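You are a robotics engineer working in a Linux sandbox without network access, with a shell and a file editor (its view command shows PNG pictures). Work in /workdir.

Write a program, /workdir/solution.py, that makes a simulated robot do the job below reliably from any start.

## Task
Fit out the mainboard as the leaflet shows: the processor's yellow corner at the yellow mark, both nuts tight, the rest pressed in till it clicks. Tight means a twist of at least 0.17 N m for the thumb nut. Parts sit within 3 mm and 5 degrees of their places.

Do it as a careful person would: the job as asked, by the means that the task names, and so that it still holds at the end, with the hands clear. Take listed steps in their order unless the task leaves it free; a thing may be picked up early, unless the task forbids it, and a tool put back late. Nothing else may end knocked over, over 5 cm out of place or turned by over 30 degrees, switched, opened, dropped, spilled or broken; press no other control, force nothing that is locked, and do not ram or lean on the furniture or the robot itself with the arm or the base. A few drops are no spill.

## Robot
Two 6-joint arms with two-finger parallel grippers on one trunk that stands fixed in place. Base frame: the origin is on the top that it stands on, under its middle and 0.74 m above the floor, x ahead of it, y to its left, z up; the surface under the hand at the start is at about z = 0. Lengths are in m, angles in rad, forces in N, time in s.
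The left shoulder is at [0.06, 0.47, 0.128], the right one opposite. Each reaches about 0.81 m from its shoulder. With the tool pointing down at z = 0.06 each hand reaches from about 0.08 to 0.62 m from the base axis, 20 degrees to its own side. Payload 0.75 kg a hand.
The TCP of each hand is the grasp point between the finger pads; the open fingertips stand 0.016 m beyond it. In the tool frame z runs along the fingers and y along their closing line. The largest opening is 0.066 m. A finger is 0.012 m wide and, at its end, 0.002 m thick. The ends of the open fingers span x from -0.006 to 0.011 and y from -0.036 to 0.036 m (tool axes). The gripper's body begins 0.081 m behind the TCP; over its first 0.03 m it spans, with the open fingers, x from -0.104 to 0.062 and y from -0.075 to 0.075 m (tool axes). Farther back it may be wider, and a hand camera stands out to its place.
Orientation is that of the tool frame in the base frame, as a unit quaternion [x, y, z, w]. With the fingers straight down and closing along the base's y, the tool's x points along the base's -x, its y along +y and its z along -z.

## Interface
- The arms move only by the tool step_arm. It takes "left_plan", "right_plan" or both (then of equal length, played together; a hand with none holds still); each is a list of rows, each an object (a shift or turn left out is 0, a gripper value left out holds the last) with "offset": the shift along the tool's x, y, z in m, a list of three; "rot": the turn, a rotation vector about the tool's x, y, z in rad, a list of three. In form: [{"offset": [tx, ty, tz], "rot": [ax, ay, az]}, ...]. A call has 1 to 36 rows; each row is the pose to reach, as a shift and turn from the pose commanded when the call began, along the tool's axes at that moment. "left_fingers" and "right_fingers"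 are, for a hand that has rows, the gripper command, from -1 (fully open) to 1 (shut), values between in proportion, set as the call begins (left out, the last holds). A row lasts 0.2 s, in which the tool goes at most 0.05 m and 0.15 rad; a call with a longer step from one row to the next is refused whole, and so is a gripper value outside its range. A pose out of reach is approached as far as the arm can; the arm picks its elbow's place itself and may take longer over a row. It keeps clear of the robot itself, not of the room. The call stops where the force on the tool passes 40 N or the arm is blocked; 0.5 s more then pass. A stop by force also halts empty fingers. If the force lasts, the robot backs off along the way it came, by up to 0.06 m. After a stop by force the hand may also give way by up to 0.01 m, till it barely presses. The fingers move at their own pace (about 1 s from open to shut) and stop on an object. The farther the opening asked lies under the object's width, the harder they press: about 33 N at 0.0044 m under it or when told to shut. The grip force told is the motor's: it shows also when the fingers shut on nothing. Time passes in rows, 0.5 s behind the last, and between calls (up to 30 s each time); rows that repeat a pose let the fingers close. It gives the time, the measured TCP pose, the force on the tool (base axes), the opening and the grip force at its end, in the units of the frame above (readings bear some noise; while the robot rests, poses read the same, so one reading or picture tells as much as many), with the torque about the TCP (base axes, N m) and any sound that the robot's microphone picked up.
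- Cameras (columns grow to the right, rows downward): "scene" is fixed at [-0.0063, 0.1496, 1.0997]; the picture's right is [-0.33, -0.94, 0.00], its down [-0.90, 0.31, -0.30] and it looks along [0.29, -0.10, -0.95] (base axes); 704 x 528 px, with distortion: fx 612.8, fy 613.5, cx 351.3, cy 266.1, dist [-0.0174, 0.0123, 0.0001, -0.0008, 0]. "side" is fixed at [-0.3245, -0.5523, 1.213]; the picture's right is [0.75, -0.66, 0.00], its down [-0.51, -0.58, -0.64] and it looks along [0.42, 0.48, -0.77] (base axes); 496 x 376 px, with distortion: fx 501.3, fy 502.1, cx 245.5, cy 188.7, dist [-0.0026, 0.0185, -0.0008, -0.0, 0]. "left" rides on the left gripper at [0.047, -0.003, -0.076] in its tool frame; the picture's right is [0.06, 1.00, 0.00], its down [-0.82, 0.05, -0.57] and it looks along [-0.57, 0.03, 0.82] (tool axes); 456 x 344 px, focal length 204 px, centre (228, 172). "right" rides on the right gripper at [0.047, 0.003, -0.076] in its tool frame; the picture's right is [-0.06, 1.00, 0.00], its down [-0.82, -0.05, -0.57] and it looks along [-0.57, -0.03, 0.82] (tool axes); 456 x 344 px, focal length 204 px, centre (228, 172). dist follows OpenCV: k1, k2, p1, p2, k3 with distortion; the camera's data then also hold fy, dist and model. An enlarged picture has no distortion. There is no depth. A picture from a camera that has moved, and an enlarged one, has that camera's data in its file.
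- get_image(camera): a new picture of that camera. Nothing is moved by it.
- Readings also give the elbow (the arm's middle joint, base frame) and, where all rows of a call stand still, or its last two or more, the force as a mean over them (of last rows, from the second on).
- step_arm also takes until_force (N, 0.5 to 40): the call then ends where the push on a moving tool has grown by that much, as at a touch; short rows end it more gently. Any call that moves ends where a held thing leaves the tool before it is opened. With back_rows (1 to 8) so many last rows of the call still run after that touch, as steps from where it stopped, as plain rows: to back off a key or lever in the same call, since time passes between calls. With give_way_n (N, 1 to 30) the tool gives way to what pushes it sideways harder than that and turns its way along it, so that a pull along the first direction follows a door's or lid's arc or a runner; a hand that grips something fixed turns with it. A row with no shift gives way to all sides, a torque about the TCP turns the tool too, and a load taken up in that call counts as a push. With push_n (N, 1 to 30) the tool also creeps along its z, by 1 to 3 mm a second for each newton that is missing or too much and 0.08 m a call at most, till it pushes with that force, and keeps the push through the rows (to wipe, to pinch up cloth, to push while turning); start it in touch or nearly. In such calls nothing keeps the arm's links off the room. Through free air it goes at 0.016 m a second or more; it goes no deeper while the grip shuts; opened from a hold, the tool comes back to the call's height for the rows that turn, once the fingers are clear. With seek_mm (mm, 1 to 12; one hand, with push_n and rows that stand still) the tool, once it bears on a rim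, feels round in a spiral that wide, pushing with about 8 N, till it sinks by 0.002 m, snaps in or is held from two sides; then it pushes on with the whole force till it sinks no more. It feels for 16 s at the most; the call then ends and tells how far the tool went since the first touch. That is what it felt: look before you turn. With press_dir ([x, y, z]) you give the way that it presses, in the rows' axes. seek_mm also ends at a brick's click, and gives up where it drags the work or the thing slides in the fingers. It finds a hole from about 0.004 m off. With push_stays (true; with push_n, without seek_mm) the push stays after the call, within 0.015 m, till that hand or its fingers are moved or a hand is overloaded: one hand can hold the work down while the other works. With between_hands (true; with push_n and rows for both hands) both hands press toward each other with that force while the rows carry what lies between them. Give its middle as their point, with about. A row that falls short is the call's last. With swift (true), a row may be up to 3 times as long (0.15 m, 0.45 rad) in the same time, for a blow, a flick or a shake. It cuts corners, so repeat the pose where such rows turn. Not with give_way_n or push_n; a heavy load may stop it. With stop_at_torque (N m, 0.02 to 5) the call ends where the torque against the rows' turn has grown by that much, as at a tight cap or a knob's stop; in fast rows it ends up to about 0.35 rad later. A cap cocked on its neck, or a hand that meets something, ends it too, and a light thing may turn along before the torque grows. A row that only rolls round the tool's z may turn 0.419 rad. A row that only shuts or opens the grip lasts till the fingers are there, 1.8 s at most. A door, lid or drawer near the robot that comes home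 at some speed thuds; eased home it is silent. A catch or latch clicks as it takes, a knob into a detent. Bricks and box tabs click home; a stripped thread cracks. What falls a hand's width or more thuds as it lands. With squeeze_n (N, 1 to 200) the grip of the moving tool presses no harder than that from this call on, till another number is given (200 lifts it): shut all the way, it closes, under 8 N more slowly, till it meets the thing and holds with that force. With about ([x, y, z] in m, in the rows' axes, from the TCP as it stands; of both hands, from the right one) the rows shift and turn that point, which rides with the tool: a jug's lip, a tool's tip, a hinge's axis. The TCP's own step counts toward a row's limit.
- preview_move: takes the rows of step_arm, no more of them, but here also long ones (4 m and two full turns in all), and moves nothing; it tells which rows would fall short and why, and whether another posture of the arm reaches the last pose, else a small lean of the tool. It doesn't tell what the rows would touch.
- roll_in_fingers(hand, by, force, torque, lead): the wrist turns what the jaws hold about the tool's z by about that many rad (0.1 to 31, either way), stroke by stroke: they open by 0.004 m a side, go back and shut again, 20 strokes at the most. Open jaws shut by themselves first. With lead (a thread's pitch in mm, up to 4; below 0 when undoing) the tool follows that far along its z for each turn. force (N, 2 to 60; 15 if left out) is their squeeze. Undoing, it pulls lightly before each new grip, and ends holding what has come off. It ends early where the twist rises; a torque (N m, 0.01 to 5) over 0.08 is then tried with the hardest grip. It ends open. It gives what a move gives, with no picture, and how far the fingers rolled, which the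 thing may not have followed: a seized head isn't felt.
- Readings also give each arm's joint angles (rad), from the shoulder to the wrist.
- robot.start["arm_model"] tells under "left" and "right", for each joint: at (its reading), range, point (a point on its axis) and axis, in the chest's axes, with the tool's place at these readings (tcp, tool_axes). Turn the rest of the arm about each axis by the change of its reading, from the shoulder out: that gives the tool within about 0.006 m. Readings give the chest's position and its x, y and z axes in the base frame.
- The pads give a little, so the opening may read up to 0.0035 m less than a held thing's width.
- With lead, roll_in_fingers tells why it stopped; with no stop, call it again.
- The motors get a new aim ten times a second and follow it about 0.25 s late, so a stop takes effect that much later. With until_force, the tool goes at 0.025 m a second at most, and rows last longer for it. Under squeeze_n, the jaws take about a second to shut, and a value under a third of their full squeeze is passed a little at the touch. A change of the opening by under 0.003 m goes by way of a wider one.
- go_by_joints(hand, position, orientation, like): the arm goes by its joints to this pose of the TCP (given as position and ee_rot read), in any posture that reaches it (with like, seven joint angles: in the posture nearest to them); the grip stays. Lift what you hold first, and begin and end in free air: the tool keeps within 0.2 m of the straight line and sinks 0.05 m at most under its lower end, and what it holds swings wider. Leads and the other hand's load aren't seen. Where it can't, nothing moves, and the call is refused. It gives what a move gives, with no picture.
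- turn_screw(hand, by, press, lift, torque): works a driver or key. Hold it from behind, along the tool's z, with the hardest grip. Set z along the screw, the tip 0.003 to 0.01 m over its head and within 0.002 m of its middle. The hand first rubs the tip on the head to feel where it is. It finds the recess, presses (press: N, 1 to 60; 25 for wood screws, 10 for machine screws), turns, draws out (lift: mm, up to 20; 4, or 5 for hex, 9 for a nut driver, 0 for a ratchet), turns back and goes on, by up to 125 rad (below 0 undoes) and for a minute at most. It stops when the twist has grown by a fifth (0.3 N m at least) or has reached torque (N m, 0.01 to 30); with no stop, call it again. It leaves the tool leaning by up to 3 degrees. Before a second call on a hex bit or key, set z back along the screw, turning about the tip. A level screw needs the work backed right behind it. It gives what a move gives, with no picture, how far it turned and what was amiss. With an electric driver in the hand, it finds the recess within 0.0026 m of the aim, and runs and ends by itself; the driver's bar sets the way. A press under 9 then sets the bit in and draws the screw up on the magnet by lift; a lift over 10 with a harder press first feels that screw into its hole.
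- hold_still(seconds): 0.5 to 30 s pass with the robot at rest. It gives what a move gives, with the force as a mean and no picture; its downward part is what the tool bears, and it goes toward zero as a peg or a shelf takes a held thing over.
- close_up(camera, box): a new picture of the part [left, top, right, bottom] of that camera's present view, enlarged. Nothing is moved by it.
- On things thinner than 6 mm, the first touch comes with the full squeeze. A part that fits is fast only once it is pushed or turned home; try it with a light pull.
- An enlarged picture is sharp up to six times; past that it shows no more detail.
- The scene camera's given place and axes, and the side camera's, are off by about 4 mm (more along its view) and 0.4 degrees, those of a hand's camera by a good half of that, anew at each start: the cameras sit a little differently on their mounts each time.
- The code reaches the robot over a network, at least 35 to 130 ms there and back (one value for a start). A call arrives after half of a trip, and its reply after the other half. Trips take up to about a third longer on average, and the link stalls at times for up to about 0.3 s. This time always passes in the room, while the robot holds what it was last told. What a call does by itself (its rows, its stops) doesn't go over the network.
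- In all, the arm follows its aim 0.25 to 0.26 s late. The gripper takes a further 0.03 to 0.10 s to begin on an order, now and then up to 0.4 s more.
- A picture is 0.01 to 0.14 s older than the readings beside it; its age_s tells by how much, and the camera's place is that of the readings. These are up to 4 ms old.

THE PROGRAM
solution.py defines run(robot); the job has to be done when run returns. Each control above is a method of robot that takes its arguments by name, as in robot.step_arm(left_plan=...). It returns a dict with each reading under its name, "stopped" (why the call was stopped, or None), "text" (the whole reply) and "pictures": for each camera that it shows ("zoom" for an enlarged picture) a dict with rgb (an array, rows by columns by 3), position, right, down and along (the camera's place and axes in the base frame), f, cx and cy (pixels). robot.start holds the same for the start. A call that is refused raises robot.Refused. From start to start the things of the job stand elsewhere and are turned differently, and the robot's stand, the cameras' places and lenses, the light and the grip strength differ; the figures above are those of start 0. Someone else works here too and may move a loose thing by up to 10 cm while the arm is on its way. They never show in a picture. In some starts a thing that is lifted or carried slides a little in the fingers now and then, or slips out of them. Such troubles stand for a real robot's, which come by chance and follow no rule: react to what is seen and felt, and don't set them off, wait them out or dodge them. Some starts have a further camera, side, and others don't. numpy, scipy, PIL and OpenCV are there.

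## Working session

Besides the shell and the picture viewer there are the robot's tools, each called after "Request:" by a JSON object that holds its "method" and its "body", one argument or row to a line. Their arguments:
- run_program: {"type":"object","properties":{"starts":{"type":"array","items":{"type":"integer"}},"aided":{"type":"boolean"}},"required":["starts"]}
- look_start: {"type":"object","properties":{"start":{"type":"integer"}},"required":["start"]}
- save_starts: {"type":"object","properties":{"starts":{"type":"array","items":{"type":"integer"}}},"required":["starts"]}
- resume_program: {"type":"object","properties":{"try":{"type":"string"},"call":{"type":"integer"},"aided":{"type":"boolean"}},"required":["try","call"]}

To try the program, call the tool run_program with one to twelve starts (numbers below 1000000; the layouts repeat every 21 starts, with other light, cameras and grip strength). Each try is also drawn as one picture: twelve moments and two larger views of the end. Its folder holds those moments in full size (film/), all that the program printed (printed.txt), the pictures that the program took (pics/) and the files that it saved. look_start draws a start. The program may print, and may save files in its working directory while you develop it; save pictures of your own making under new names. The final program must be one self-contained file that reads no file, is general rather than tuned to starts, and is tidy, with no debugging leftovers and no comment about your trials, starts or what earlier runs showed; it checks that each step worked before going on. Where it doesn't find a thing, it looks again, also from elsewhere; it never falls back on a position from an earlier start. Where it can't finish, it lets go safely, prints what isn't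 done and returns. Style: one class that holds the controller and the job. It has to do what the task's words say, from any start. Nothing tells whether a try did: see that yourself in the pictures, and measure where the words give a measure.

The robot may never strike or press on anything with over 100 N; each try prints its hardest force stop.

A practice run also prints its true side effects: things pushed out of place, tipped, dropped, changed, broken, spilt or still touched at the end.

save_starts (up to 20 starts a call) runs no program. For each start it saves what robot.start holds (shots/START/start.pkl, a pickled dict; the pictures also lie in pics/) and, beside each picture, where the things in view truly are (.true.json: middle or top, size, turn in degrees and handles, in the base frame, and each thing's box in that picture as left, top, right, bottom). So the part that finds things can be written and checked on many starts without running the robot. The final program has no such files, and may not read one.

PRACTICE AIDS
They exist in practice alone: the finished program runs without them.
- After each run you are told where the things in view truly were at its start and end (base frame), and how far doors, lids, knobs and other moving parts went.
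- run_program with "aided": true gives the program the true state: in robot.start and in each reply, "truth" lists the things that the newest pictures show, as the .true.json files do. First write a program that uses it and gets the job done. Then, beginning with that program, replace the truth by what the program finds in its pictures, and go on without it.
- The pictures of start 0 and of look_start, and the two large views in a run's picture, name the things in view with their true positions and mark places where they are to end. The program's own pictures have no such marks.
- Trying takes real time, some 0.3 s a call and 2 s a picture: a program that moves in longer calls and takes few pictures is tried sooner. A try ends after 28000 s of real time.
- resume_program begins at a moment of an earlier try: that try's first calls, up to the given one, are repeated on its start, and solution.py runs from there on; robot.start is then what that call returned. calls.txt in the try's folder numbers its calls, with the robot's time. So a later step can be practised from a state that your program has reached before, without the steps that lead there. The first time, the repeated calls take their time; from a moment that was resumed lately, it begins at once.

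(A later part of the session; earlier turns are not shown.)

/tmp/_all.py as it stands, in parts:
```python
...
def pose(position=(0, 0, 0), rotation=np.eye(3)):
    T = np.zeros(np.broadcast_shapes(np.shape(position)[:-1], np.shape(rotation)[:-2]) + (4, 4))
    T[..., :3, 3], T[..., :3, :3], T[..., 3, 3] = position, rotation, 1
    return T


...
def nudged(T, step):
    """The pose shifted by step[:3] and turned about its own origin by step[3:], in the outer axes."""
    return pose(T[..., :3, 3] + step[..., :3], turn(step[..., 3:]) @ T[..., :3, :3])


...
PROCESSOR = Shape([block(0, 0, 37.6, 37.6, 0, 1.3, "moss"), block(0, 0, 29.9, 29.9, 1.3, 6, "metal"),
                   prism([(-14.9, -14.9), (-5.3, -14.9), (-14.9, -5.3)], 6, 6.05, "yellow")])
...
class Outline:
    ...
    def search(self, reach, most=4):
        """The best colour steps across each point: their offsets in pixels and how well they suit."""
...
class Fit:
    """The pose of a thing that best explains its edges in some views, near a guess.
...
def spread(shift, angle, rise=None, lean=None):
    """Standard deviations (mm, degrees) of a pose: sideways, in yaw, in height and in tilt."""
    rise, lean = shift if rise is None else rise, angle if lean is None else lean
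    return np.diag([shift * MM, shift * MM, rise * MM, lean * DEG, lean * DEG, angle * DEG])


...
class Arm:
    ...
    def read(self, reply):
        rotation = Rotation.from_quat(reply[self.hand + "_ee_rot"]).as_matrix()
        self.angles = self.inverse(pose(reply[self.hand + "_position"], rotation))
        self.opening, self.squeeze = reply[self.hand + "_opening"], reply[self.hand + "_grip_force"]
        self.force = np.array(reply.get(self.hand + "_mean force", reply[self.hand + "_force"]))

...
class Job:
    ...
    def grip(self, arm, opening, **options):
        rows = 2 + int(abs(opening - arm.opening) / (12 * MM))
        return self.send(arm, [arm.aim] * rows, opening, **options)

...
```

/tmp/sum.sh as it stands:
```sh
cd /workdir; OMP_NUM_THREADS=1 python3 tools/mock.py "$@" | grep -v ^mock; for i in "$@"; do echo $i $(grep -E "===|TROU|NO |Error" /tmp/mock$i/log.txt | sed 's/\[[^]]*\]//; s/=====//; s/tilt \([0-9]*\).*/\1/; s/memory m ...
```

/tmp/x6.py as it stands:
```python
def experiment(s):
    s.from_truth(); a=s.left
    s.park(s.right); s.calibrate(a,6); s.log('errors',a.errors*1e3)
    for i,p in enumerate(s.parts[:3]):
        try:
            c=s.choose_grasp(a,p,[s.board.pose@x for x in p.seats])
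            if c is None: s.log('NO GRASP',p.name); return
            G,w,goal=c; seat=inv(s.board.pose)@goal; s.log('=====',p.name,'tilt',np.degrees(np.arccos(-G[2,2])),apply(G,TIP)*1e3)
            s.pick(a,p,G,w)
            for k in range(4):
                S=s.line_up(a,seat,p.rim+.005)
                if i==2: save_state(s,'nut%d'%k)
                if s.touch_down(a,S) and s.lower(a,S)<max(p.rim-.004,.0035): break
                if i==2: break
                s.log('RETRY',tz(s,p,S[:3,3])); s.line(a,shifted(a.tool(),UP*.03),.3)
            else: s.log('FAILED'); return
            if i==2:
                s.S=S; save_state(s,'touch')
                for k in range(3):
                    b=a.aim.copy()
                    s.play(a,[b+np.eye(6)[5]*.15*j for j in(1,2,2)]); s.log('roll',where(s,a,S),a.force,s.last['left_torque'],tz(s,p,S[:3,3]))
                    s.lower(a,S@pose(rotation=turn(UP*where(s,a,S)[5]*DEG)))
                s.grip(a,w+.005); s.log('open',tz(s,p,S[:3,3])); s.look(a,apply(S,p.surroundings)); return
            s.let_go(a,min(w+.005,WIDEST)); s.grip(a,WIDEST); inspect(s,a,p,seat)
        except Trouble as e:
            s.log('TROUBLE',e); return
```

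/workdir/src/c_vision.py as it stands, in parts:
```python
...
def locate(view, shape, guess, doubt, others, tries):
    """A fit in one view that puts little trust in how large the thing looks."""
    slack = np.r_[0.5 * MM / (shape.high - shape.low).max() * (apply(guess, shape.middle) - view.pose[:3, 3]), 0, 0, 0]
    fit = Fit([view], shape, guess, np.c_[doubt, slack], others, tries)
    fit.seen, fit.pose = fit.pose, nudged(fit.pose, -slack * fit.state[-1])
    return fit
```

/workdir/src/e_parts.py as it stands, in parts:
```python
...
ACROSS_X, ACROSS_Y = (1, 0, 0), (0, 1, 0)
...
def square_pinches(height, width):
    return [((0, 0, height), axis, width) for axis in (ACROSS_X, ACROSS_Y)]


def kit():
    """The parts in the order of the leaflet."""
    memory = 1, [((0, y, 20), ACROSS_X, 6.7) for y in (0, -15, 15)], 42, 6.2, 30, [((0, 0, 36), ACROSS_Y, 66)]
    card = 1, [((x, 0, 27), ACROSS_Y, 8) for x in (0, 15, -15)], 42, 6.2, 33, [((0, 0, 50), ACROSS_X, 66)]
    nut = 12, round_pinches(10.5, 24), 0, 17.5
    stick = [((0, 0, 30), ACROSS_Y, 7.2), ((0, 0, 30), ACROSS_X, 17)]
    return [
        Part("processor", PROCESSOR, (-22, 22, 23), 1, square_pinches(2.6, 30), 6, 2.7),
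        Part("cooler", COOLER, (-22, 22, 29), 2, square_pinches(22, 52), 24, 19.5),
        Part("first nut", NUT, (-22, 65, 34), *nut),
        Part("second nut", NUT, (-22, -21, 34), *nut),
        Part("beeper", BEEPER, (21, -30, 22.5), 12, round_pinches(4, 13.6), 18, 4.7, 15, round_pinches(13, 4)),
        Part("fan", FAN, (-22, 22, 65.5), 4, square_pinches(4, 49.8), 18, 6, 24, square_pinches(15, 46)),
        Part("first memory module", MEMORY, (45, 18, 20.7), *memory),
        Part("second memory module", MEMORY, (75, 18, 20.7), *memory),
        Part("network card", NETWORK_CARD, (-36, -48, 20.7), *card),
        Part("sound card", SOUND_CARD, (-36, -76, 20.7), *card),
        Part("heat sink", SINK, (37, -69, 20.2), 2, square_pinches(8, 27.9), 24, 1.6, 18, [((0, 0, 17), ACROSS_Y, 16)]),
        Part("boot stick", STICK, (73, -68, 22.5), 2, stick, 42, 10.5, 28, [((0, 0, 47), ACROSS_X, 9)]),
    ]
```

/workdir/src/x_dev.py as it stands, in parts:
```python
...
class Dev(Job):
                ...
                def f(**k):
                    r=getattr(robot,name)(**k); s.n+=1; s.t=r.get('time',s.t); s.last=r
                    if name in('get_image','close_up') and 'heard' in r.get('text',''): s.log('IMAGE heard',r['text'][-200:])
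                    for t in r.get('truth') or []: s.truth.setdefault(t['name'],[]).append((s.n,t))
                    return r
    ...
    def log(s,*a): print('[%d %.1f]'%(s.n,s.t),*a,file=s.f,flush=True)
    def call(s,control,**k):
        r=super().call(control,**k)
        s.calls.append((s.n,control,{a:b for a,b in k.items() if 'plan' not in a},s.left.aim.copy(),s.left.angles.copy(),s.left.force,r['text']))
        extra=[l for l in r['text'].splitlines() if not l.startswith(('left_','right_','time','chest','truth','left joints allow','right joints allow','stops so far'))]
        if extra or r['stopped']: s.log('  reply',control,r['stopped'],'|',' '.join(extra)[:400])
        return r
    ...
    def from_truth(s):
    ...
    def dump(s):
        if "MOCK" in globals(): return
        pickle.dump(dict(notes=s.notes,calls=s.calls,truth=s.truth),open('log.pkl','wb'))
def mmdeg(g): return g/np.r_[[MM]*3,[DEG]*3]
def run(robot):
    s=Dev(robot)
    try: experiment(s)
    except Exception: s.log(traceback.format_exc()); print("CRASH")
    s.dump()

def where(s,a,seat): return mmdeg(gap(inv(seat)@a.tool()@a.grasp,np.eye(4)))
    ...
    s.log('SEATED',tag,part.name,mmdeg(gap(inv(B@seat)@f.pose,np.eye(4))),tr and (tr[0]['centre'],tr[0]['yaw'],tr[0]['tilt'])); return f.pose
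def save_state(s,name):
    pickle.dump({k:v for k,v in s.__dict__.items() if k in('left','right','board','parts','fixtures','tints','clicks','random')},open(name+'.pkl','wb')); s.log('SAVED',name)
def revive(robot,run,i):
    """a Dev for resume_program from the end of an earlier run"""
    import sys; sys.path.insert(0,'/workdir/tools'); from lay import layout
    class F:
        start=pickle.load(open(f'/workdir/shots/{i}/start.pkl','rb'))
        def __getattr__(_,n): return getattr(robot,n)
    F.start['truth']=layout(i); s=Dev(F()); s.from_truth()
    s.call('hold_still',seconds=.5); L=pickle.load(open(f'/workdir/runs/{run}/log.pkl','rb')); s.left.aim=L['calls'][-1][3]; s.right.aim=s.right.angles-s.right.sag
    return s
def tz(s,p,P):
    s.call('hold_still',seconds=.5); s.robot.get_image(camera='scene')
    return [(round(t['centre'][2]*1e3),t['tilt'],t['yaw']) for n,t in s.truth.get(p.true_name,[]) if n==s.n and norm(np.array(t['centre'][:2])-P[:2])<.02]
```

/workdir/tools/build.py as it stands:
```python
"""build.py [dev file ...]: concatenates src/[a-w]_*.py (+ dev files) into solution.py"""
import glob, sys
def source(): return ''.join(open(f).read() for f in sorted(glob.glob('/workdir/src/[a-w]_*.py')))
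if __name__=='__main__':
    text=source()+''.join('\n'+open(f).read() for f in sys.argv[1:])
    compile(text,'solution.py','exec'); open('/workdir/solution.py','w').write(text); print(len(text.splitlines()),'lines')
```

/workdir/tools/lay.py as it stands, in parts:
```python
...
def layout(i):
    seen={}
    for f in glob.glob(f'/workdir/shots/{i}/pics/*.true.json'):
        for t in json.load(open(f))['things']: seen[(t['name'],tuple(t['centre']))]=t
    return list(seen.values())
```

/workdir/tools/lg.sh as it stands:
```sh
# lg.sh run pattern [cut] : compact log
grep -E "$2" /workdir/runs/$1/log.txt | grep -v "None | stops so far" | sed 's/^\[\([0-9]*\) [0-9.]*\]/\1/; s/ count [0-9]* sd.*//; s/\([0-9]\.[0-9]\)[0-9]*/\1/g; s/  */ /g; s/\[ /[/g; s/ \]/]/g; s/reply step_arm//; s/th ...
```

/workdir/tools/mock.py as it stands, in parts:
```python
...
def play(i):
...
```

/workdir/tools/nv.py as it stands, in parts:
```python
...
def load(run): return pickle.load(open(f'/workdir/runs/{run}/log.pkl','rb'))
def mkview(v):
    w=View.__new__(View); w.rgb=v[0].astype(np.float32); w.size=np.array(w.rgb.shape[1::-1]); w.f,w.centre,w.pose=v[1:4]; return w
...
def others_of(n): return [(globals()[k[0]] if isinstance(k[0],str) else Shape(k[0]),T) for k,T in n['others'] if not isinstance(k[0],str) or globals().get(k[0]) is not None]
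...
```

```bash
cd /workdir; cat tools/nv.py; cat tools/err.py; ls runs/028_start4 runs/028_start4/film; cat runs/028_start4/calls.txt | tail -5 | cut -c1-200
```

```text
"""nv.py run note[:view] ... : overlays of fits -> /tmp/a.png   (env C=cols W=width RAW=1)"""
exec(open('/workdir/tools/lib.py').read())
import os
LEAF=POLE=None
def load(run): return pickle.load(open(f'/workdir/runs/{run}/log.pkl','rb'))
def mkview(v):
    w=View.__new__(View); w.rgb=v[0].astype(np.float32); w.size=np.array(w.rgb.shape[1::-1]); w.f,w.centre,w.pose=v[1:4]; return w
def shape_of(what):
    for p in kit():
        if what.endswith(p.name): return p.shape
    return {'board':BOARD,'holder':HOLDER}.get(what.split()[-1])
def others_of(n): return [(globals()[k[0]] if isinstance(k[0],str) else Shape(k[0]),T) for k,T in n['others'] if not isinstance(k[0],str) or globals().get(k[0]) is not None]
if __name__=='__main__':
    ims=[];lab=[]; N=None
    for a in sys.argv[1:]:
        if '_start' in a: N=load(a)['notes']; continue
        i,_,j=a.partition(':'); n=N[int(i)]; v=mkview(n['views'][int(j or -1)])
        ims.append(draw(v,[] if os.environ.get('RAW') else [(shape_of(n['what']),n['pose'])],others_of(n))); lab.append('%s %s %.2f'%(i,n['what'],n['score']))
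    save(ims,int(os.environ.get('C',3)),w=int(os.environ.get('W',456)),labels=lab)
"""err.py run... : fit errors (mm; world xyz) against the truth"""
exec(open('/workdir/tools/nv.py').read().split("if __name__")[0])
names={'processor':('processor',3),'cooler':('processor cooler',21.25),'nut':('thumb nut',8),'beeper':('beeper',6.5),'fan':('cooler fan',7.5),'module':('memory module',18),'network card':('network card',28),'sound card':('sound card',28),'sink':('chip heat sink',8.5),'stick':('boot stick',23.5)}
R={}
for run in sys.argv[1:]:
    L=load(run); B=None
    for i,n in enumerate(L['notes']):
        k=[k for k in names if n['what'].endswith(k)]
        if not k or n['score']<.25: continue
        nm,h=names[k[0]]; c=apply(n['pose'],(0,0,h*MM))
        t=[np.array(t['centre']) for m,t in L['truth'].get(nm,[]) if m==n['n']]
        if not t: continue
        e=min((c-x for x in t),key=norm)*1e3
        R.setdefault((k[0],n['what'].split()[0] if n['what'].startswith(('held','seated')) else 'lying'),{}).setdefault(run[-2:].strip('t'),[]).append(e[2])
for k in sorted(R): print(*k,' | '.join(r+': '+' '.join('%.1f'%x for x in v[:5]) for r,v in R[k].items()))
runs/028_start4:
calls.txt
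film
film.png
log.pkl
log.txt
pics
printed.txt
solution.py

runs/028_start4/film:
00_0s.png
01_6s.png
02_6s.png
03_18s.png
04_26s.png
05_33s.png
06_33s.png
07_40s.png
08_48s.png
09_54s.png
10_54s.png
11_54s.png
21 48.2 s close_up
22 50.2 s step_arm
23 50.4 s close_up
24 51.8 s step_arm
25 54.0 s step_arm
```

View /workdir/runs/028_start4/film.png

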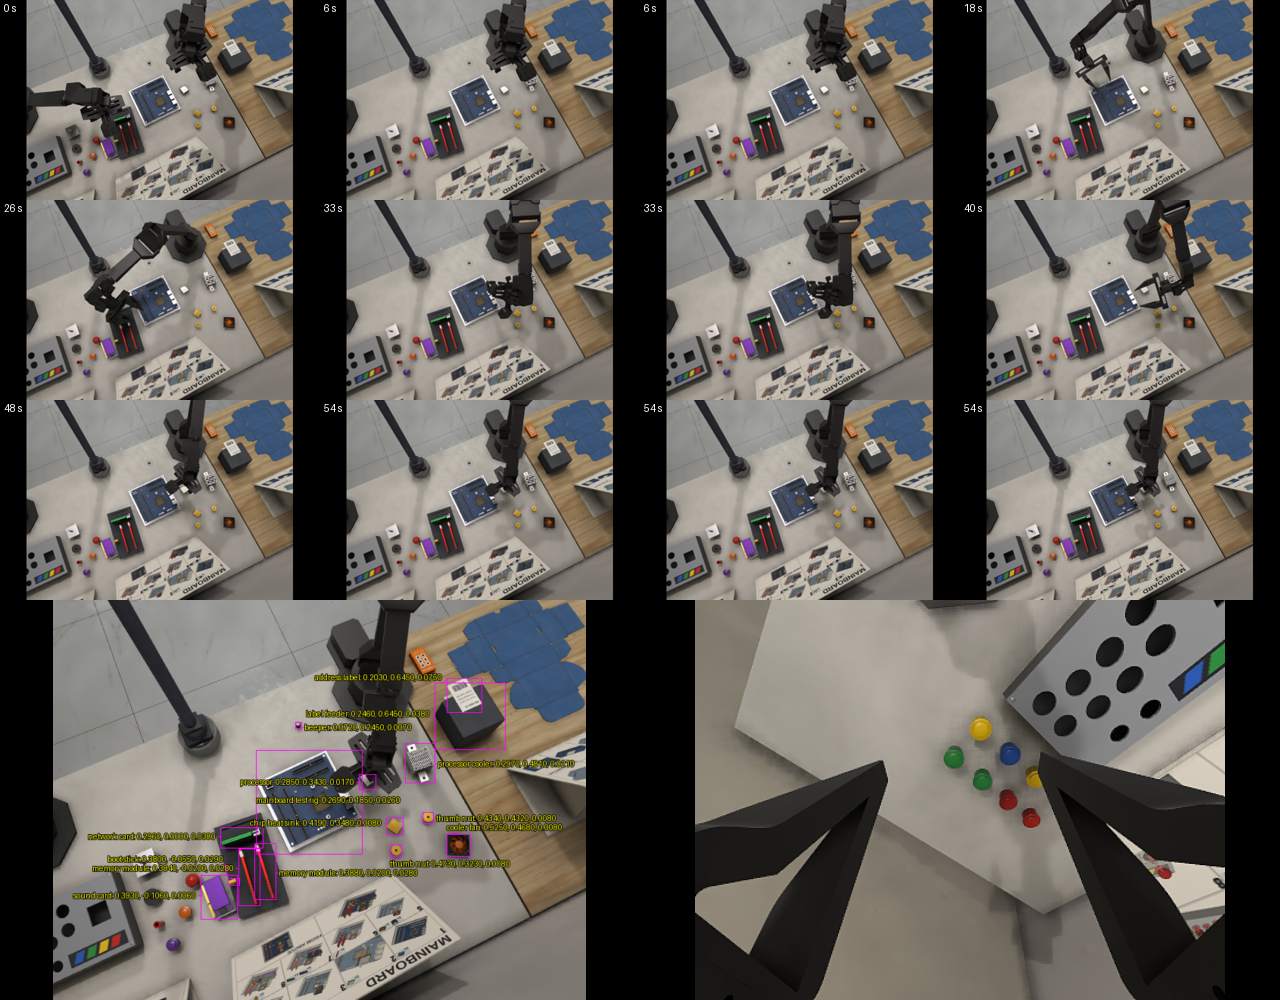

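```bash
cd /workdir; for r in 027_start4 027_start12 027_start17; do echo $r; grep -E "errors|thumbs" runs/$r/log.txt | sed 's/^\[[^]]*\]//; s/  */ /g' | cut -c1-150 | head -14; done; grep -hE "errors" runs/02[0-8]*/log.txt | sed 's/.*errors \[//; s/\]//' | awk '{printf "%s/%s ", $3,$12} END{print ""}'
```

```text
027_start4
 errors [ 0.76 2.22 1.56 -4.91 4.29 0.13 -7.55 -9.38 -114.89 2. -2.52 -2.54 1.54 -3. -1.54]
 thumbs 8.0 [ 1.26 -2.04 4.43 -0.04 -0.23 -0.02] [-3.32 4.33 11.16] [(41, 3)]
 thumbs 15.333333333333332 [ 1.36 -2.64 4.32 -0.04 -0.23 -0.11] [-4.71 4.26 18.69] [(41, 4)]
 thumbs 22.666666666666664 [ 1.45 -3.24 4.22 0.03 -0.31 -0.27] [-4.25 2.91 25.61] [(41, 5)]
 thumbs 30.0 [ 2.08 -0.23 0.92 0.14 0.08 -0.1 ] [-0.37 -0.79 30.31] [(39, 0)]
 thumbs 8.0 [ 0.43 -2.71 3.74 0.13 -0.16 -0.12] [-3.95 4.61 10.76] [(41, 4)]
 thumbs 15.333333333333332 [ 0.33 -2.31 3.64 0.13 -0.17 -0.28] [ 0.57 -2.43 14.91] [(41, 3)]
 thumbs 22.666666666666664 [ 0.43 -2.51 3.45 -0.04 -0.32 -0.28] [-1.91 0.26 25.06] [(41, 3)]
 thumbs 30.0 [ 1.04 -1.4 0.54 0.21 -0.09 -0.12] [-2.28 1.63 30.68] [(39, 1)]
 thumbs 8.0 [ 3.32 -3.43 2.46 -0.18 -0.16 0.08] [-2.24 3.73 9.29] [(50, 4)]
027_start12
 errors [ -8.62 2.78 0.28 20.85 -2.77 0.29 -63.36 -41.44 -33.16 4.06 1.6 -2.82 -3.36 -1.35 -0.89]
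 thumbs 8.0 [-0.74 -0.6 3.34 -0.1 0.09 -0.16] [-3.09 2.22 10.15] [(41, 2)]
 thumbs 15.333333333333332 [-0.37 0.12 1.88 0.13 -0.02 -0.03] [-0.2 1.17 18.49] [(40, 1)]
 thumbs 22.666666666666664 [-0.66 0.31 1.08 0.13 0.1 0.09] [-1.94 3.25 24.8 ] [(39, 0)]
027_start17
 errors [ 6.05 -0.98 -0.19 -4.59 3.79 1.44 22.2 31.38 40.38 -1.74 -0.32 3.86 0.87 2.71 0.77]
 thumbs 8.0 [ 0.35 -0.72 3.48 -0.07 0.07 0.23] [-1.6 3.61 13.42] [(41, 2)]
 thumbs 15.333333333333332 [ 0.53 -0.62 2.58 -0.07 0.07 0. ] [-1.26 2.94 19.4 ] [(41, 1)]
 thumbs 22.666666666666664 [ 0.06 -1.82 0.3 0.05 -0.04 -0. ] [ 0.14 -0.83 21.52] [(39, 1)]
 thumbs 8.0 [-0. -1.05 3.68 -0.2 0.09 0.01] [-1.51 5.77 11.85] [(41, 2)]
 thumbs 15.333333333333332 [-0.4 -1.05 3.59 -0.09 0.21 0.13] [-1.5 4.03 16.77] [(41, 2)]
 thumbs 22.666666666666664 [-0.51 -1.25 3.37 -0.21 0.2 0.13] [-0.93 3.08 25.52] [(41, 2)]
 thumbs 30.0 [-0.2 -1.25 3.18 -0.2 0.08 0.13] [-1.71 4.46 31.68] [(39, 0)]
 thumbs 8.0 [ 0.8 -3.28 3.59 -0.23 -0.35 -0.41] [-3.95 1.91 11.47] [(51, 5)]
 thumbs 16.333333333333336 [ 0.92 -3.27 3.41 -0.06 -0.35 0.08] [-3.74 0.38 18.65] [(51, 3)]
 thumbs 24.666666666666668 [ 1.76 0.01 0.28 0.4 -0.13 0.16] [ 3.79 -1.29 21.52] [(49, 1)]
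0.48/-2.61 0.14/0.62 1.69/-2.75 0.18/0.57 1.38/-2.81 0.25/-2.61 -0.09/0.43 -0.1/3.92 1.51/-2.84 0.17/-2.74 0.29/0.68 0.18/3.93 1.43/-2.71 0.28/-2.82 0.05/0.59 -0.19/3.86 1.56/-2.54 0.13/-2.78 0.12/3.92 1.73/-2.76 -0.65/-1.47 
```

```bash
cd /workdir; cat > /tmp/t3.py <<'E'
exec(open('/workdir/tools/nv.py').read().split("if __name__")[0])
import re
for run in sys.argv[1:]:
    L=load(run)
    for c in L['calls']:
        if 21<=c[0]<=29:
            t=c[-1]; g=lambda k:re.search(k+r': (.*)',t).group(1)
            print(run[-7:],c[0],c[2],g('left_position'),g('left_force'),g('left_opening'))
    for n in L['notes'][6:8]:
        v=mkview(n['views'][0]); f=Fit([v],PROCESSOR,n['pose'],spread(3,2,6,.1),others_of(n),300)
        print('  free z',f.pose[:3,3]*1e3,f.score,f.state[-2:],np.sqrt(f.covariance[2,2])*1e3,'believed',n['pose'][:3,3]*1e3)
E
python3 /tmp/t3.py 028_start4 028_start12 028_start17 028_start7; python3 tools/nv.py 028_start4 7 028_start12 7 028_start7 7 8 9 10
```

```text
_start4 22 {'left_fingers': -0.3939393939393938} [0.2836, 0.345, 0.0515] [0.2, -1.0, 3.4] 0.0459
_start4 24 {} [0.2835, 0.3459, 0.0424] [0.0, -0.8, 2.6] 0.0459
_start4 25 {'left_fingers': 1.0} [0.2835, 0.3466, 0.0413] [1.1, -1.7, 2.4] 0.0
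  free z [285.7  343.21  15.83] 0.7298237696240631 [0.06 4.92] 0.444441505728353 believed [284.66 346.13  24.97]
  free z [285.53 342.28  14.13] 0.592419246988919 [-0.46  0.1 ] 0.3933127740938016 believed [284.18 346.8   24.74]
start12 22 {'left_fingers': -0.3939393939393938} [0.1925, 0.3616, 0.0482] [0.7, -0.2, 2.0] 0.046
start12 24 {} [0.1916, 0.3622, 0.0414] [0.1, -1.4, 2.8] 0.046
start12 25 {'left_fingers': 1.0} [0.1915, 0.3632, 0.0403] [2.0, -0.8, 0.0] 0.0
  free z [185.86 353.99  16.46] 0.7225923528032275 [-0.71  2.63] 0.4422455572465188 believed [185.21 355.35  20.91]
  free z [185.79 353.98  15.81] 0.6831872437607082 [0.01 4.96] 0.33428030411472087 believed [184.2  356.9   22.96]
start17 21 {'left_fingers': -1.0} [0.2673, 0.4241, 0.0863] [4.4, -0.5, 0.4] 0.0661
start17 23 {'left_fingers': -0.3939393939393938} [0.2671, 0.425, 0.0432] [1.3, 0.7, 2.5] 0.0461
start17 25 {} [0.2675, 0.4245, 0.0358] [0.8, 0.9, 1.8] 0.0461
start17 26 {} [0.2673, 0.424, 0.0374] [0.8, 0.7, -3.3] 0.0461
start17 27 {'left_fingers': 1.0} [0.2679, 0.4242, 0.0381] [1.0, 0.5, -2.8] 0.0
  free z [267.73 426.24  14.68] 0.644667512411641 [-0.7   0.17] 0.3406079664406094 believed [267.74 426.18  14.88]
  free z [267.54 426.09  14.73] 0.5170460422072375 [-0.59  1.73] 0.24316517777021535 believed [267.78 424.97  17.27]
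_start7 21 {'left_fingers': -1.0} [0.3013, 0.3685, 0.0846] [4.2, -2.6, -0.3] 0.066
_start7 23 {'left_fingers': -0.3939393939393938} [0.3021, 0.3665, 0.039] [0.3, -0.2, 3.0] 0.046
_start7 25 {} [0.3014, 0.365, 0.03] [1.3, 0.5, 2.2] 0.046
_start7 26 {} [0.3021, 0.3662, 0.0323] [4.5, -3.0, -2.0] 0.046
_start7 27 {} [0.3018, 0.3683, 0.0292] [-1.6, 0.3, 0.6] 0.046
_start7 28 {'left_fingers': 1.0} [0.3014, 0.3688, 0.029] [-2.7, 1.7, 1.2] 0.0365
_start7 29 {} [0.3008, 0.3689, 0.0794] [-0.7, -0.4, -4.5] 0.0365
  free z [303.04 369.04  14.02] 0.6598427528834101 [-0.38 -0.73] 0.4550572282691593 believed [302.82 368.7   12.66]
  free z [302.66 368.79  14.34] 0.584175968555212 [-0.7  -0.93] 0.29940198915459215 believed [302.22 368.23  12.66]
```

View /tmp/a.png

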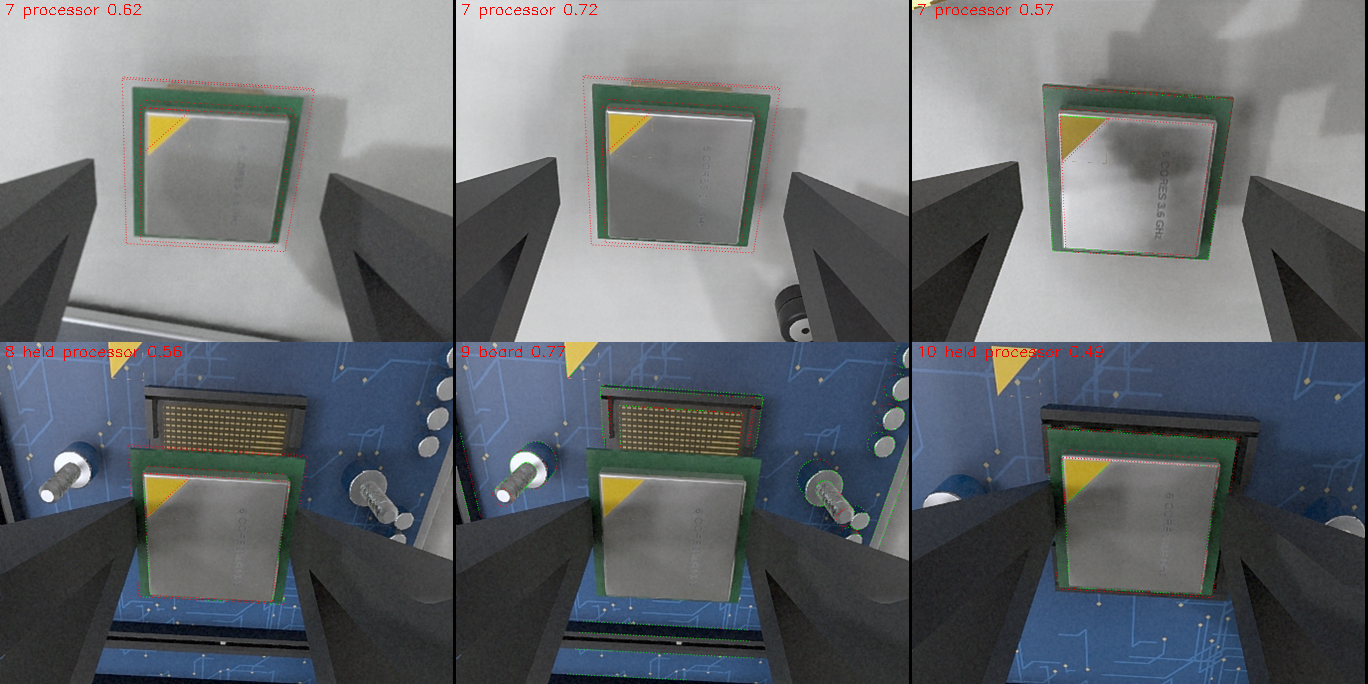

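```bash
cd /workdir; python3 - <<'E'
p='src/c_vision.py'; s=open(p).read()
s=s.replace("fit.seen, fit.pose = fit.pose, nudged(fit.pose, -slack * fit.state[-1])","fit.pose = nudged(fit.pose, -slack * fit.state[doubt.shape[1]])"); open(p,'w').write(s)
p='src/e_parts.py'; s=open(p).read()
s=s.replace("square_pinches(2.6, 30), 6, 2.7)","[((0, 0, 2.8), ACROSS_Y, 30)], 6, 2.7)"); open(p,'w').write(s)
p='src/x_dev.py'; s=open(p).read()
i=s.index('def save_state'); j=s.index('def tz')
s=s[:i]+'''def save_state(s,name):
    arms={a.hand:dict({k:v for k,v in a.__dict__.items() if k not in('lens','load')},load=a.load and a.load.name) for a in(s.left,s.right)}
    things={t.name+str(i):(t.pose,getattr(t,'done',None)) for i,t in enumerate([s.board]+s.parts+s.fixtures)}
    if "MOCK" not in globals(): pickle.dump(dict(arms=arms,things=things,n=s.n,clicks=s.clicks,keep=getattr(s,'keep',None)),open(name+'.pkl','wb'))
    s.log('SAVED',name)
def revive(robot,run,name):
    """a Dev for resume_program from a state saved in an earlier run"""
    import sys,glob; sys.path.insert(0,'/workdir/tools'); from lay import layout
    i=int(run.split('start')[1])
    class F:
        start=pickle.load(open(f'/workdir/shots/{i}/start.pkl','rb'))
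        def __getattr__(_,n): return getattr(robot,n)
    F.start['truth']=layout(i); s=Dev(F()); s.from_truth(); S=pickle.load(open(f'/workdir/runs/{run}/{name}.pkl','rb'))
    for a in(s.left,s.right): a.__dict__.update(S['arms'][a.hand]); a.load=a.load and [p for p in s.parts if p.name==a.load][0]
    for k,t in enumerate([s.board]+s.parts+s.fixtures): t.pose,t.done=S['things'][t.name+str(k)]
    s.keep=S['keep']; s.n=S['n']; return s
'''+s[j:]
s=s.replace("""def run(robot):
    s=Dev(robot)
""","""def run(robot):
    s=revive(robot,*RESUME) if 'RESUME' in globals() else Dev(robot)
""")
open(p,'w').write(s)
E
grep -n "\.seen" src/*.py tools/*.py | head; sed -i "s/s.S=S; save_state/s.keep=S; save_state/; s/if i==2: save_state(s,'nut%d'%k)/if i==2: s.keep=S; save_state(s,'nut')/" /tmp/x6.py; python3 tools/build.py src/x_dev.py /tmp/x6.py; bash /tmp/sum.sh 4 12 17 7
```

```text
1166 lines
4 processor 0 cooler 0 first nut 0
12 processor 0 cooler 0 first nut 0
17 processor 0 cooler 0 first nut 0
7 processor 0 cooler 0 first nut 0
```

Request:
{"method": "run_program", "body": {
  "starts": [4,12,17,7],
  "aided": true
}}

```text
start 4: the program ran to its end; ended at 206 s after 156 calls; force stops 0; side effects: rig cooler is still touched; picture: runs/029_start4/film.png
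truly, at the start (base frame, m): mainboard test rig middle [0.269, 0.185, 0.026], turned -89.0 degrees; processor middle [0.285, 0.343, 0.017], turned -80.0 degrees; processor cooler middle [0.297, 0.481, 0.021], turned -97.0 degrees; thumb nut middle [0.473, 0.323, 0.008], turned -121.0 degrees; thumb nut middle [0.434, 0.432, 0.008], turned 133.0 degrees; cooler fan middle [0.525, 0.468, 0.008], turned 151.0 degrees; memory module middle [0.388, 0.02, 0.028], turned -96.0 degrees; memory module middle [0.384, -0.02, 0.028], turned -96.0 degrees; network card middle [0.296, 0.0, 0.038], turned -96.0 degrees; sound card middle [0.393, -0.106, 0.006], turned -180.0 degrees; chip heat sink middle [0.419, 0.348, 0.008], turned 28.0 degrees; boot stick middle [0.38, -0.055, 0.029], turned -96.0 degrees; beeper middle [0.072, 0.245, 0.007], turned 167.0 degrees; card holder middle [0.355, -0.007, 0.008], turned -96.0 degrees; ball top middle [0.334, -0.145, 0.016], turned -96.0 degrees; small orange button middle [0.395, -0.185, 0.015], turned -90.0 degrees
truly, at the end (base frame, m): mainboard test rig middle [0.269, 0.185, 0.026], turned -89.0 degrees; processor middle [0.291, 0.207, 0.026], turned -89.0 degrees; processor cooler middle [0.29, 0.208, 0.05], turned -89.0 degrees; thumb nut middle [0.473, 0.323, 0.008], turned -121.0 degrees; thumb nut middle [0.333, 0.209, 0.047], turned 67.0 degrees; cooler fan middle [0.525, 0.468, 0.008], turned 151.0 degrees; memory module middle [0.388, 0.02, 0.028], turned -96.0 degrees; memory module middle [0.384, -0.02, 0.028], turned -96.0 degrees; network card middle [0.296, 0.0, 0.038], turned -96.0 degrees; sound card middle [0.393, -0.106, 0.006], turned -180.0 degrees; chip heat sink middle [0.419, 0.348, 0.008], turned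 28.0 degrees; boot stick middle [0.38, -0.055, 0.029], turned -96.0 degrees; beeper middle [0.072, 0.245, 0.007], turned 167.0 degrees; processor rest middle [0.284, 0.343, 0.007], turned -80.0 degrees; card holder middle [0.355, -0.007, 0.008], turned -96.0 degrees; leaflet middle [0.621, 0.085, 0.133], turned -87.0 degrees

start 12: the program ran to its end; ended at 217 s after 174 calls; force stops 0; side effects: rig cooler is still touched; picture: runs/029_start12/film.png
truly, at the start (base frame, m): mainboard test rig middle [0.347, 0.144, 0.026], turned 2.0 degrees; processor middle [0.186, 0.354, 0.017], turned -63.0 degrees; processor cooler middle [0.298, 0.417, 0.021], turned -86.0 degrees; thumb nut middle [0.36, 0.319, 0.008], turned 170.0 degrees; thumb nut middle [0.458, 0.347, 0.008], turned 109.0 degrees; cooler fan middle [0.45, 0.473, 0.008], turned -121.0 degrees; memory module middle [0.378, -0.014, 0.028], turned -88.0 degrees; memory module middle [0.379, -0.053, 0.028], turned -88.0 degrees; network card middle [0.197, 0.183, 0.006], turned -90.0 degrees; sound card middle [0.249, -0.047, 0.038], turned -88.0 degrees; chip heat sink middle [0.269, 0.497, 0.008], turned 0.0 degrees; boot stick middle [0.38, -0.089, 0.029], turned -88.0 degrees; beeper middle [0.243, 0.33, 0.007], turned -40.0 degrees; arcade stick case middle [0.33, -0.44, 0.026], turned -90.0 degrees; leaflet middle [0.629, -0.44, 0.133], turned -90.0 degrees; shaft sleeve middle [0.395, -0.25, 0.016], turned -90.0 degrees
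truly, at the end (base frame, m): mainboard test rig middle [0.347, 0.144, 0.026], turned 2.0 degrees; processor middle [0.324, 0.165, 0.026], turned 2.0 degrees; processor cooler middle [0.325, 0.164, 0.051], turned -179.0 degrees; thumb nut middle [0.36, 0.319, 0.008], turned 170.0 degrees; thumb nut middle [0.323, 0.208, 0.047], turned 69.0 degrees; cooler fan middle [0.45, 0.473, 0.008], turned -121.0 degrees; memory module middle [0.378, -0.014, 0.028], turned -88.0 degrees; memory module middle [0.379, -0.053, 0.028], turned -88.0 degrees; network card middle [0.197, 0.183, 0.006], turned -90.0 degrees; sound card middle [0.249, -0.047, 0.038], turned -88.0 degrees; chip heat sink middle [0.269, 0.497, 0.008], turned 0.0 degrees; boot stick middle [0.38, -0.089, 0.029], turned -88.0 degrees; beeper middle [0.243, 0.33, 0.007], turned -40.0 degrees; processor rest middle [0.186, 0.354, 0.007], turned -63.0 degrees; card holder middle [0.349, -0.044, 0.008], turned -88.0 degrees; leaflet middle [0.629, 0.17, 0.133], turned -90.0 degrees

start 17: the program ran to its end; ended at 141 s after 101 calls; force stops 0; side effects: none; picture: runs/029_start17/film.png
truly, at the start (base frame, m): mainboard test rig middle [0.25, 0.235, 0.026], turned -172.0 degrees; processor middle [0.268, 0.427, 0.017], turned -82.0 degrees; processor cooler middle [0.447, 0.264, 0.021], turned -30.0 degrees; thumb nut middle [0.486, 0.389, 0.008], turned -80.0 degrees; thumb nut middle [0.379, 0.537, 0.008], turned 63.0 degrees; cooler fan middle [0.253, 0.502, 0.008], turned -72.0 degrees; memory module middle [0.407, 0.012, 0.028], turned -93.0 degrees; memory module middle [0.405, -0.028, 0.028], turned -93.0 degrees; network card middle [0.168, 0.008, 0.006], turned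 47.0 degrees; sound card middle [0.276, -0.009, 0.038], turned -93.0 degrees; chip heat sink middle [0.42, 0.483, 0.008], turned 93.0 degrees; boot stick middle [0.403, -0.064, 0.029], turned -93.0 degrees; beeper middle [0.489, 0.433, 0.007], turned 125.0 degrees; arcade stick case middle [0.33, -0.39, 0.026], turned -90.0 degrees; leaflet middle [0.629, -0.39, 0.133], turned -90.0 degrees; processor rest middle [0.268, 0.427, 0.007], turned -82.0 degrees
truly, at the end (base frame, m): mainboard test rig middle [0.25, 0.235, 0.026], turned -172.0 degrees; processor middle [0.275, 0.216, 0.026], turned -172.0 degrees; processor cooler middle [0.275, 0.215, 0.05], turned 8.0 degrees; thumb nut middle [0.486, 0.389, 0.008], turned -80.0 degrees; thumb nut middle [0.31, 0.553, 0.008], turned 70.0 degrees; cooler fan middle [0.253, 0.502, 0.008], turned -72.0 degrees; memory module middle [0.407, 0.012, 0.028], turned -93.0 degrees; memory module middle [0.405, -0.028, 0.028], turned -93.0 degrees; network card middle [0.168, 0.008, 0.006], turned 47.0 degrees; sound card middle [0.276, -0.009, 0.038], turned -93.0 degrees; chip heat sink middle [0.42, 0.483, 0.008], turned 93.0 degrees; boot stick middle [0.403, -0.064, 0.029], turned -93.0 degrees; beeper middle [0.489, 0.433, 0.007], turned 125.0 degrees; processor rest middle [0.268, 0.427, 0.007], turned -82.0 degrees; label feeder middle [0.246, 0.695, 0.038], turned -90.0 degrees; address label middle [0.203, 0.695, 0.075], turned -90.0 degrees

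start 7: the program ran to its end; ended at 200 s after 167 calls; force stops 0; side effects: none; picture: runs/029_start7/film.png
truly, at the start (base frame, m): mainboard test rig middle [0.33, 0.17, 0.026], turned -90.0 degrees; processor middle [0.303, 0.368, 0.017], turned -126.0 degrees; processor cooler middle [0.137, 0.108, 0.021], turned 42.0 degrees; thumb nut middle [0.383, 0.35, 0.008], turned -132.0 degrees; thumb nut middle [0.293, 0.428, 0.008], turned 119.0 degrees; cooler fan middle [0.497, 0.454, 0.008], turned -167.0 degrees; memory module middle [0.412, -0.016, 0.028], turned -91.0 degrees; memory module middle [0.411, -0.056, 0.028], turned -91.0 degrees; network card middle [0.222, -0.09, 0.006], turned -120.0 degrees; sound card middle [0.461, 0.095, 0.011], turned -80.0 degrees; chip heat sink middle [0.174, 0.339, 0.008], turned 6.0 degrees; boot stick middle [0.41, -0.092, 0.029], turned -91.0 degrees; beeper middle [0.474, 0.179, 0.007], turned -134.0 degrees; card holder middle [0.381, -0.045, 0.008], turned -91.0 degrees; ball top middle [0.33, -0.175, 0.016], turned -90.0 degrees; small orange button middle [0.395, -0.185, 0.015], turned -90.0 degrees
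truly, at the end (base frame, m): mainboard test rig middle [0.33, 0.17, 0.026], turned -90.0 degrees; processor middle [0.352, 0.192, 0.026], turned -90.0 degrees; processor cooler middle [0.351, 0.192, 0.05], turned 90.0 degrees; thumb nut middle [0.383, 0.35, 0.008], turned -132.0 degrees; thumb nut middle [0.395, 0.192, 0.047], turned 64.0 degrees; cooler fan middle [0.497, 0.454, 0.008], turned -167.0 degrees; memory module middle [0.412, -0.016, 0.028], turned -91.0 degrees; memory module middle [0.411, -0.056, 0.028], turned -91.0 degrees; network card middle [0.222, -0.09, 0.006], turned -120.0 degrees; sound card middle [0.462, 0.096, 0.01], turned -80.0 degrees; chip heat sink middle [0.174, 0.339, 0.008], turned 6.0 degrees; boot stick middle [0.41, -0.092, 0.029], turned -91.0 degrees; beeper middle [0.474, 0.179, 0.007], turned -134.0 degrees; processor rest middle [0.303, 0.369, 0.007], turned -126.0 degrees; leaflet middle [0.621, 0.126, 0.133], turned -93.0 degrees; card holder middle [0.381, -0.045, 0.008], turned -91.0 degrees
```

```bash
cd /workdir; for i in 4 12 17 7; do echo == $i; bash tools/lg.sh 029_start$i "====|touch|lower|roll|open|SEATED|Error|reply|SAVED|TROU|RETRY" 150 | awk '/=====/{k++} !(k==2 && /lower/)' | head -32; done
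```

```text
== 4
19 ===== processor tilt 0.0 [0. 0. 2.8]
41 touch [0.0 -0.2 0.3 0.0 -0.2 -0.0] [0.6 -0.6 2.4]
45 lower [0.6 -0.0 -0.1 0.1 -0.1 0.0] [-1.7 2.5 11.2] [(26, 0, -89.0)]
52 SEATED processor [0.4 0. 0.1 1.0 1.3 0.2] ([0.2, 0.2, 0.0], -89.0, 0)
52 ===== cooler tilt 0.0 [0. 0. 22.]
74 touch [0.2 -0.8 17.5 -0.1 -0.0 0.0] [-0.1 -0.6 1.4]
94 SEATED cooler [-0.7 -0.9 1.2 0.0 0.1 -0.0] ([0.2, 0.2, 0.0], -89.0, 0)
94 ===== first nut tilt 0.0 [0. 0. 10.5]
113 SAVED nut
114 touch [-3.0 -0.5 17.0 -0.0 0.4 0.1] [1.2 -1.2 6.3]
117 touch [-0.3 -0.2 15.1 -0.0 0.1 -0.0] [0.1 -1. 1.7]
120 lower [-1.0 -0.5 9.1 -0.1 -0.1 -0.1] [-0.5 1.1 2.3] [(51, 4, 116.0)]
123 lower [-0.3 0.1 4.9 0.0 -0.4 -0.1] [-2.7 1.1 10.2] [(47, 0, 116.0)]
127 lower [-0.5 0.1 4.7 -0.0 0.1 -0.0] [-3.5 2. 16.9] [(47, 0, 115.0)]
128 SAVED touch
131 roll [-0.0 -0.0 5.0 0. 0.0 -16.8] [-0.7 0.2 -0.2] [0.0, 0.0, 0.0] [(47, 0, 98.0)]
135 lower [-0.5 -0.0 4.7 -0.0 0.2 0.1] [-4.3 2.9 17.4] [(47, 0, 98.0)]
139 roll [-0.9 -0.0 4.8 0.2 0.5 -32.4] [1.8 -2. 1.7] [0.0, 0.5, 0.5] [(47, 0, 81.0)]
143 lower [-0.7 -0.6 4.7 0.0 0.3 0.5] [-5.1 4.2 16.1] [(47, 0, 82.0)]
147 roll [-4.1 -0.6 6.6 0.2 1.1 -47.7] [1.5 -3.1 -3.] [-0.0, 0.3, 0.4] [(47, 0, 66.0)]
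151 lower [-2.2 -3.5 6.6 0.0 0.1 0.1] [-6. 5.5 16.8] [(47, 0, 67.0)]
155 open [(47, 0, 67.0)]
== 12
19 ===== processor tilt 0.0 [0. 0. 2.8]
38 touch [0.5 -0.8 1.9 0.0 0.1 0.0] [0.4 1.4 4.5]
41 lower [0.6 -0.6 0.2 0.1 0.1 -0.0] [-1.5 3.5 8.] [(27, 2, 2.0)]
45 lower [0.9 -0.3 -2. -0.2 -0.0 -0.1] [0.5 -0.2 8.8] [(26, 0, 2.0)]
49 lower [0.9 -0.3 -2.0 -0.0 0.2 -0.0] [-5.3 6.6 12.] [(26, 0, 2.0)]
56 SEATED processor [0.3 -0.3 0.3 -0.2 -0.2 0.0] ([0.3, 0.1, 0.0], 2.0, 0)
56 ===== cooler tilt 0.0 [0. 0. 22.]
76 touch [-1.0 0.4 17.9 0.0 0.0 -0.2] [-0.3 0.5 -1.5]
79 touch [-1.3 1.1 20.5 0.4 0.4 -0.0] [1.1 -2.4 0.3]
82 touch [-0.6 0.9 19.8 0.2 0.2 0.0] [1.8 0. 0.6]
85 touch [-0.0 0.1 19.6 0.1 0.1 0.0] [1.4 -0.8 1.]
111 SEATED cooler [-1.0 1.3 -0.4 -0.4 -0.0 -0.0] ([0.3, 0.1, 0.0], -178.0, 0)
111 ===== first nut tilt 0.0 [0. 0. 10.5]
130 SAVED nut
131 touch [0.3 0.4 14.6 -0.0 -0.1 0.1] [2.2 -0.6 2.3]
134 lower [0.2 0.6 8.9 0.0 0.0 -0.4] [0.3 -2. 2.2] [(51, 1, 92.0)]
137 lower [-0.0 -0.1 4.2 -0.1 0.2 -0.3] [1.7 -0.6 9.2] [(47, 0, 93.0)]
141 lower [-0.3 -0.0 2.5 -0.2 0.3 0.1] [-1.2 0.5 13.5] [(47, 0, 93.0)]
145 lower [-0.3 -0.0 2.3 -0.2 0.1 -0.1] [-2. 2.4 14.7] [(47, 0, 93.0)]
146 SAVED touch
149 roll [-0.4 0.0 2.2 -0.4 0.1 -16.8] [1.5 -1.5 0.5] [0.0, 0.2, 0.1] [(47, 0, 76.0)]
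153 lower [-0.3 -0.1 1.7 -0.1 0.1 0.0] [-3.2 2. 12.5] [(47, 0, 76.0)]
157 roll [1.6 -1.5 1.9 -0.1 0.0 -33.3] [1.6 -0.6 0.1] [0.0, 0.1, 0.1] [(47, 0, 71.0)]
161 lower [2.2 -0.4 1.9 -0.2 0.1 -0.1] [-4.4 3.3 13.8] [(47, 0, 72.0)]
165 roll [3.6 -4.2 1.8 -0.4 0.1 -49.4] [2.5 -1.4 -1.3] [-0.2, 0.1, 0.4] [(47, 0, 69.0)]
169 lower [5.5 -0.1 1.9 -0.3 0.1 -0.0] [-4. 4.8 10.7] [(47, 0, 69.0)]
173 open [(47, 0, 69.0)]
== 17
20 ===== processor tilt 0.0 [0. 0. 2.8]
41 touch [-0.7 0.6 2.3 0.1 0.0 -0.0] [-1.7 2.1 5.1]
44 lower [-0.7 0.2 0.6 -0.1 -0.0 -0.0] [-2.6 3.2 9.] [(26, 1, -172.0)]
48 lower [-0.6 0.3 0.1 0.1 -0.0 -0.0] [0. 0.2 14.5] [(26, 0, -172.0)]
55 SEATED processor [-0.4 0.3 0.1 0.5 0.2 -0.0] ([0.2, 0.2, 0.0], -172.0, 0)
55 ===== cooler tilt 0.0 [0. 0. 22.]
75 touch [-0.1 -0.8 16.9 -0.0 0.0 -0.0] [0.1 -0.7 1.1]
95 SEATED cooler [0.2 -1.4 -0.5 -0.5 0.2 -0.1] ([0.2, 0.2, 0.0], 8.0, 0)
95 ===== first nut tilt 0.0 [0. 0. 10.5]
101 TROUBLE the fingers shut on nothing
== 7
20 ===== processor tilt 0.0 [0. 0. 2.8]
40 touch [1.1 0.0 2.2 0.1 -0.2 -0.1] [0.6 -1. 3.6]
43 touch [0.5 -0.1 2.0 0.2 -0.3 0.0] [-0.1 -0.2 1.3]
46 lower [0.6 0.3 0.3 0.0 -0.1 0.0] [-4.8 5.3 4.1] [(26, 1, -90.0)]
50 lower [0.6 0.3 0.0 0.0 -0.1 -0.1] [-2.6 2.7 7.3] [(26, 0, -90.0)]
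57 SEATED processor [0.3 -0.2 -0.2 0.9 0.9 0.0] ([0.3, 0.1, 0.0], -90.0, 0)
57 ===== cooler tilt 0.0 [0. 0. 22.]
77 touch [-0.4 -0.3 16.4 0.0 0.1 -0.0] [0.2 -0.1 0.]
97 SEATED cooler [-0.2 -0.2 0.7 -0.1 -0.0 -0.0] ([0.3, 0.1, 0.0], 90.0, 0)
97 ===== first nut tilt 0.0 [0. 0. 10.5]
118 SAVED nut
119 touch [-1.4 0.3 17.7 -0.0 0.6 0.1] [0.6 -1.3 1.6]
122 touch [-0.0 0.2 16.8 0.1 -0.0 -0.1] [0.5 -0.4 1.6]
125 lower [-0.8 -0.0 13.9 -0.1 0.4 -0.0] [-0.1 -0.1 2.] [(56, 1, 113.0)]
128 lower [-1.1 -0.1 10.1 -0.0 0.3 -0.0] [0.3 -0.1 2.2] [(52, 1, 113.0)]
131 lower [-0.9 -0.1 6.2 -0.1 0.2 -0.1] [1.3 -0.5 2.5] [(48, 0, 113.0)]
134 lower [-0.5 -0.3 4.3 -0.0 0.1 -0.0] [-3.1 2.3 6.9] [(47, 0, 114.0)]
138 lower [-0.5 -0.4 4.0 -0.0 0.1 0.0] [-1.2 0.1 14.3] [(47, 0, 114.0)]
139 SAVED touch
142 roll [-0.6 -0.4 4.2 -0.3 0.0 -16.9] [-2.7 1.5 -2.4] [-0.1, 0.0, 0.0] [(47, 0, 96.0)]
146 lower [-0.5 -0.6 3.9 -0.1 0.2 -0.1] [-2.2 1.4 14.1] [(47, 0, 96.0)]
150 roll [-2.8 -1.2 5.0 -0.2 0.6 -32.7] [2. -3.5 0.2] [0.0, 0.3, 0.4] [(47, 0, 80.0)]
154 lower [-1.7 -2.7 4.7 -0.1 0.2 -0.4] [-7.1 5.4 12.] [(47, 0, 80.0)]
158 roll [-6.1 -1.1 6.3 -0.5 0.7 -49.2] [3. -5.6 0.6] [0.0, 0.4, 0.4] [(47, 0, 65.0)]
162 lower [-3.1 -5.5 6.1 -0.4 0.0 -0.2] [-2.9 2.4 13.1] [(47, 0, 64.0)]
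166 open [(47, 0, 64.0)]
```

```bash
cd /workdir; cat > /tmp/x7.py <<'E'
RESUME=('029_start7','touch')
def experiment(s):
    a=s.left; p=a.load; S=s.keep; p.true_name='thumb nut'
    s.grip(a,.03); s.play(a,[a.aim-np.eye(6)[5]*.15*j for j in(1,2,2)]); s.log('back',where(s,a,S),tz(s,p,S[:3,3]))
    for k in range(24):
        t=s.t; r=s.call('roll_in_fingers',hand='left',by=.6,force=15,lead=2,torque=.22); s.log('rolled',s.t-t,where(s,a,S),a.opening,tz(s,p,S[:3,3]))
        a.aim=a.aim+np.eye(6)[5]*.6
        s.play(a,[a.aim-np.eye(6)[5]*.15*j for j in(1,2,3,4,4)]); s.log('back',where(s,a,S))
E
python3 tools/build.py src/x_dev.py /tmp/x7.py
```

```text
1148 lines
```

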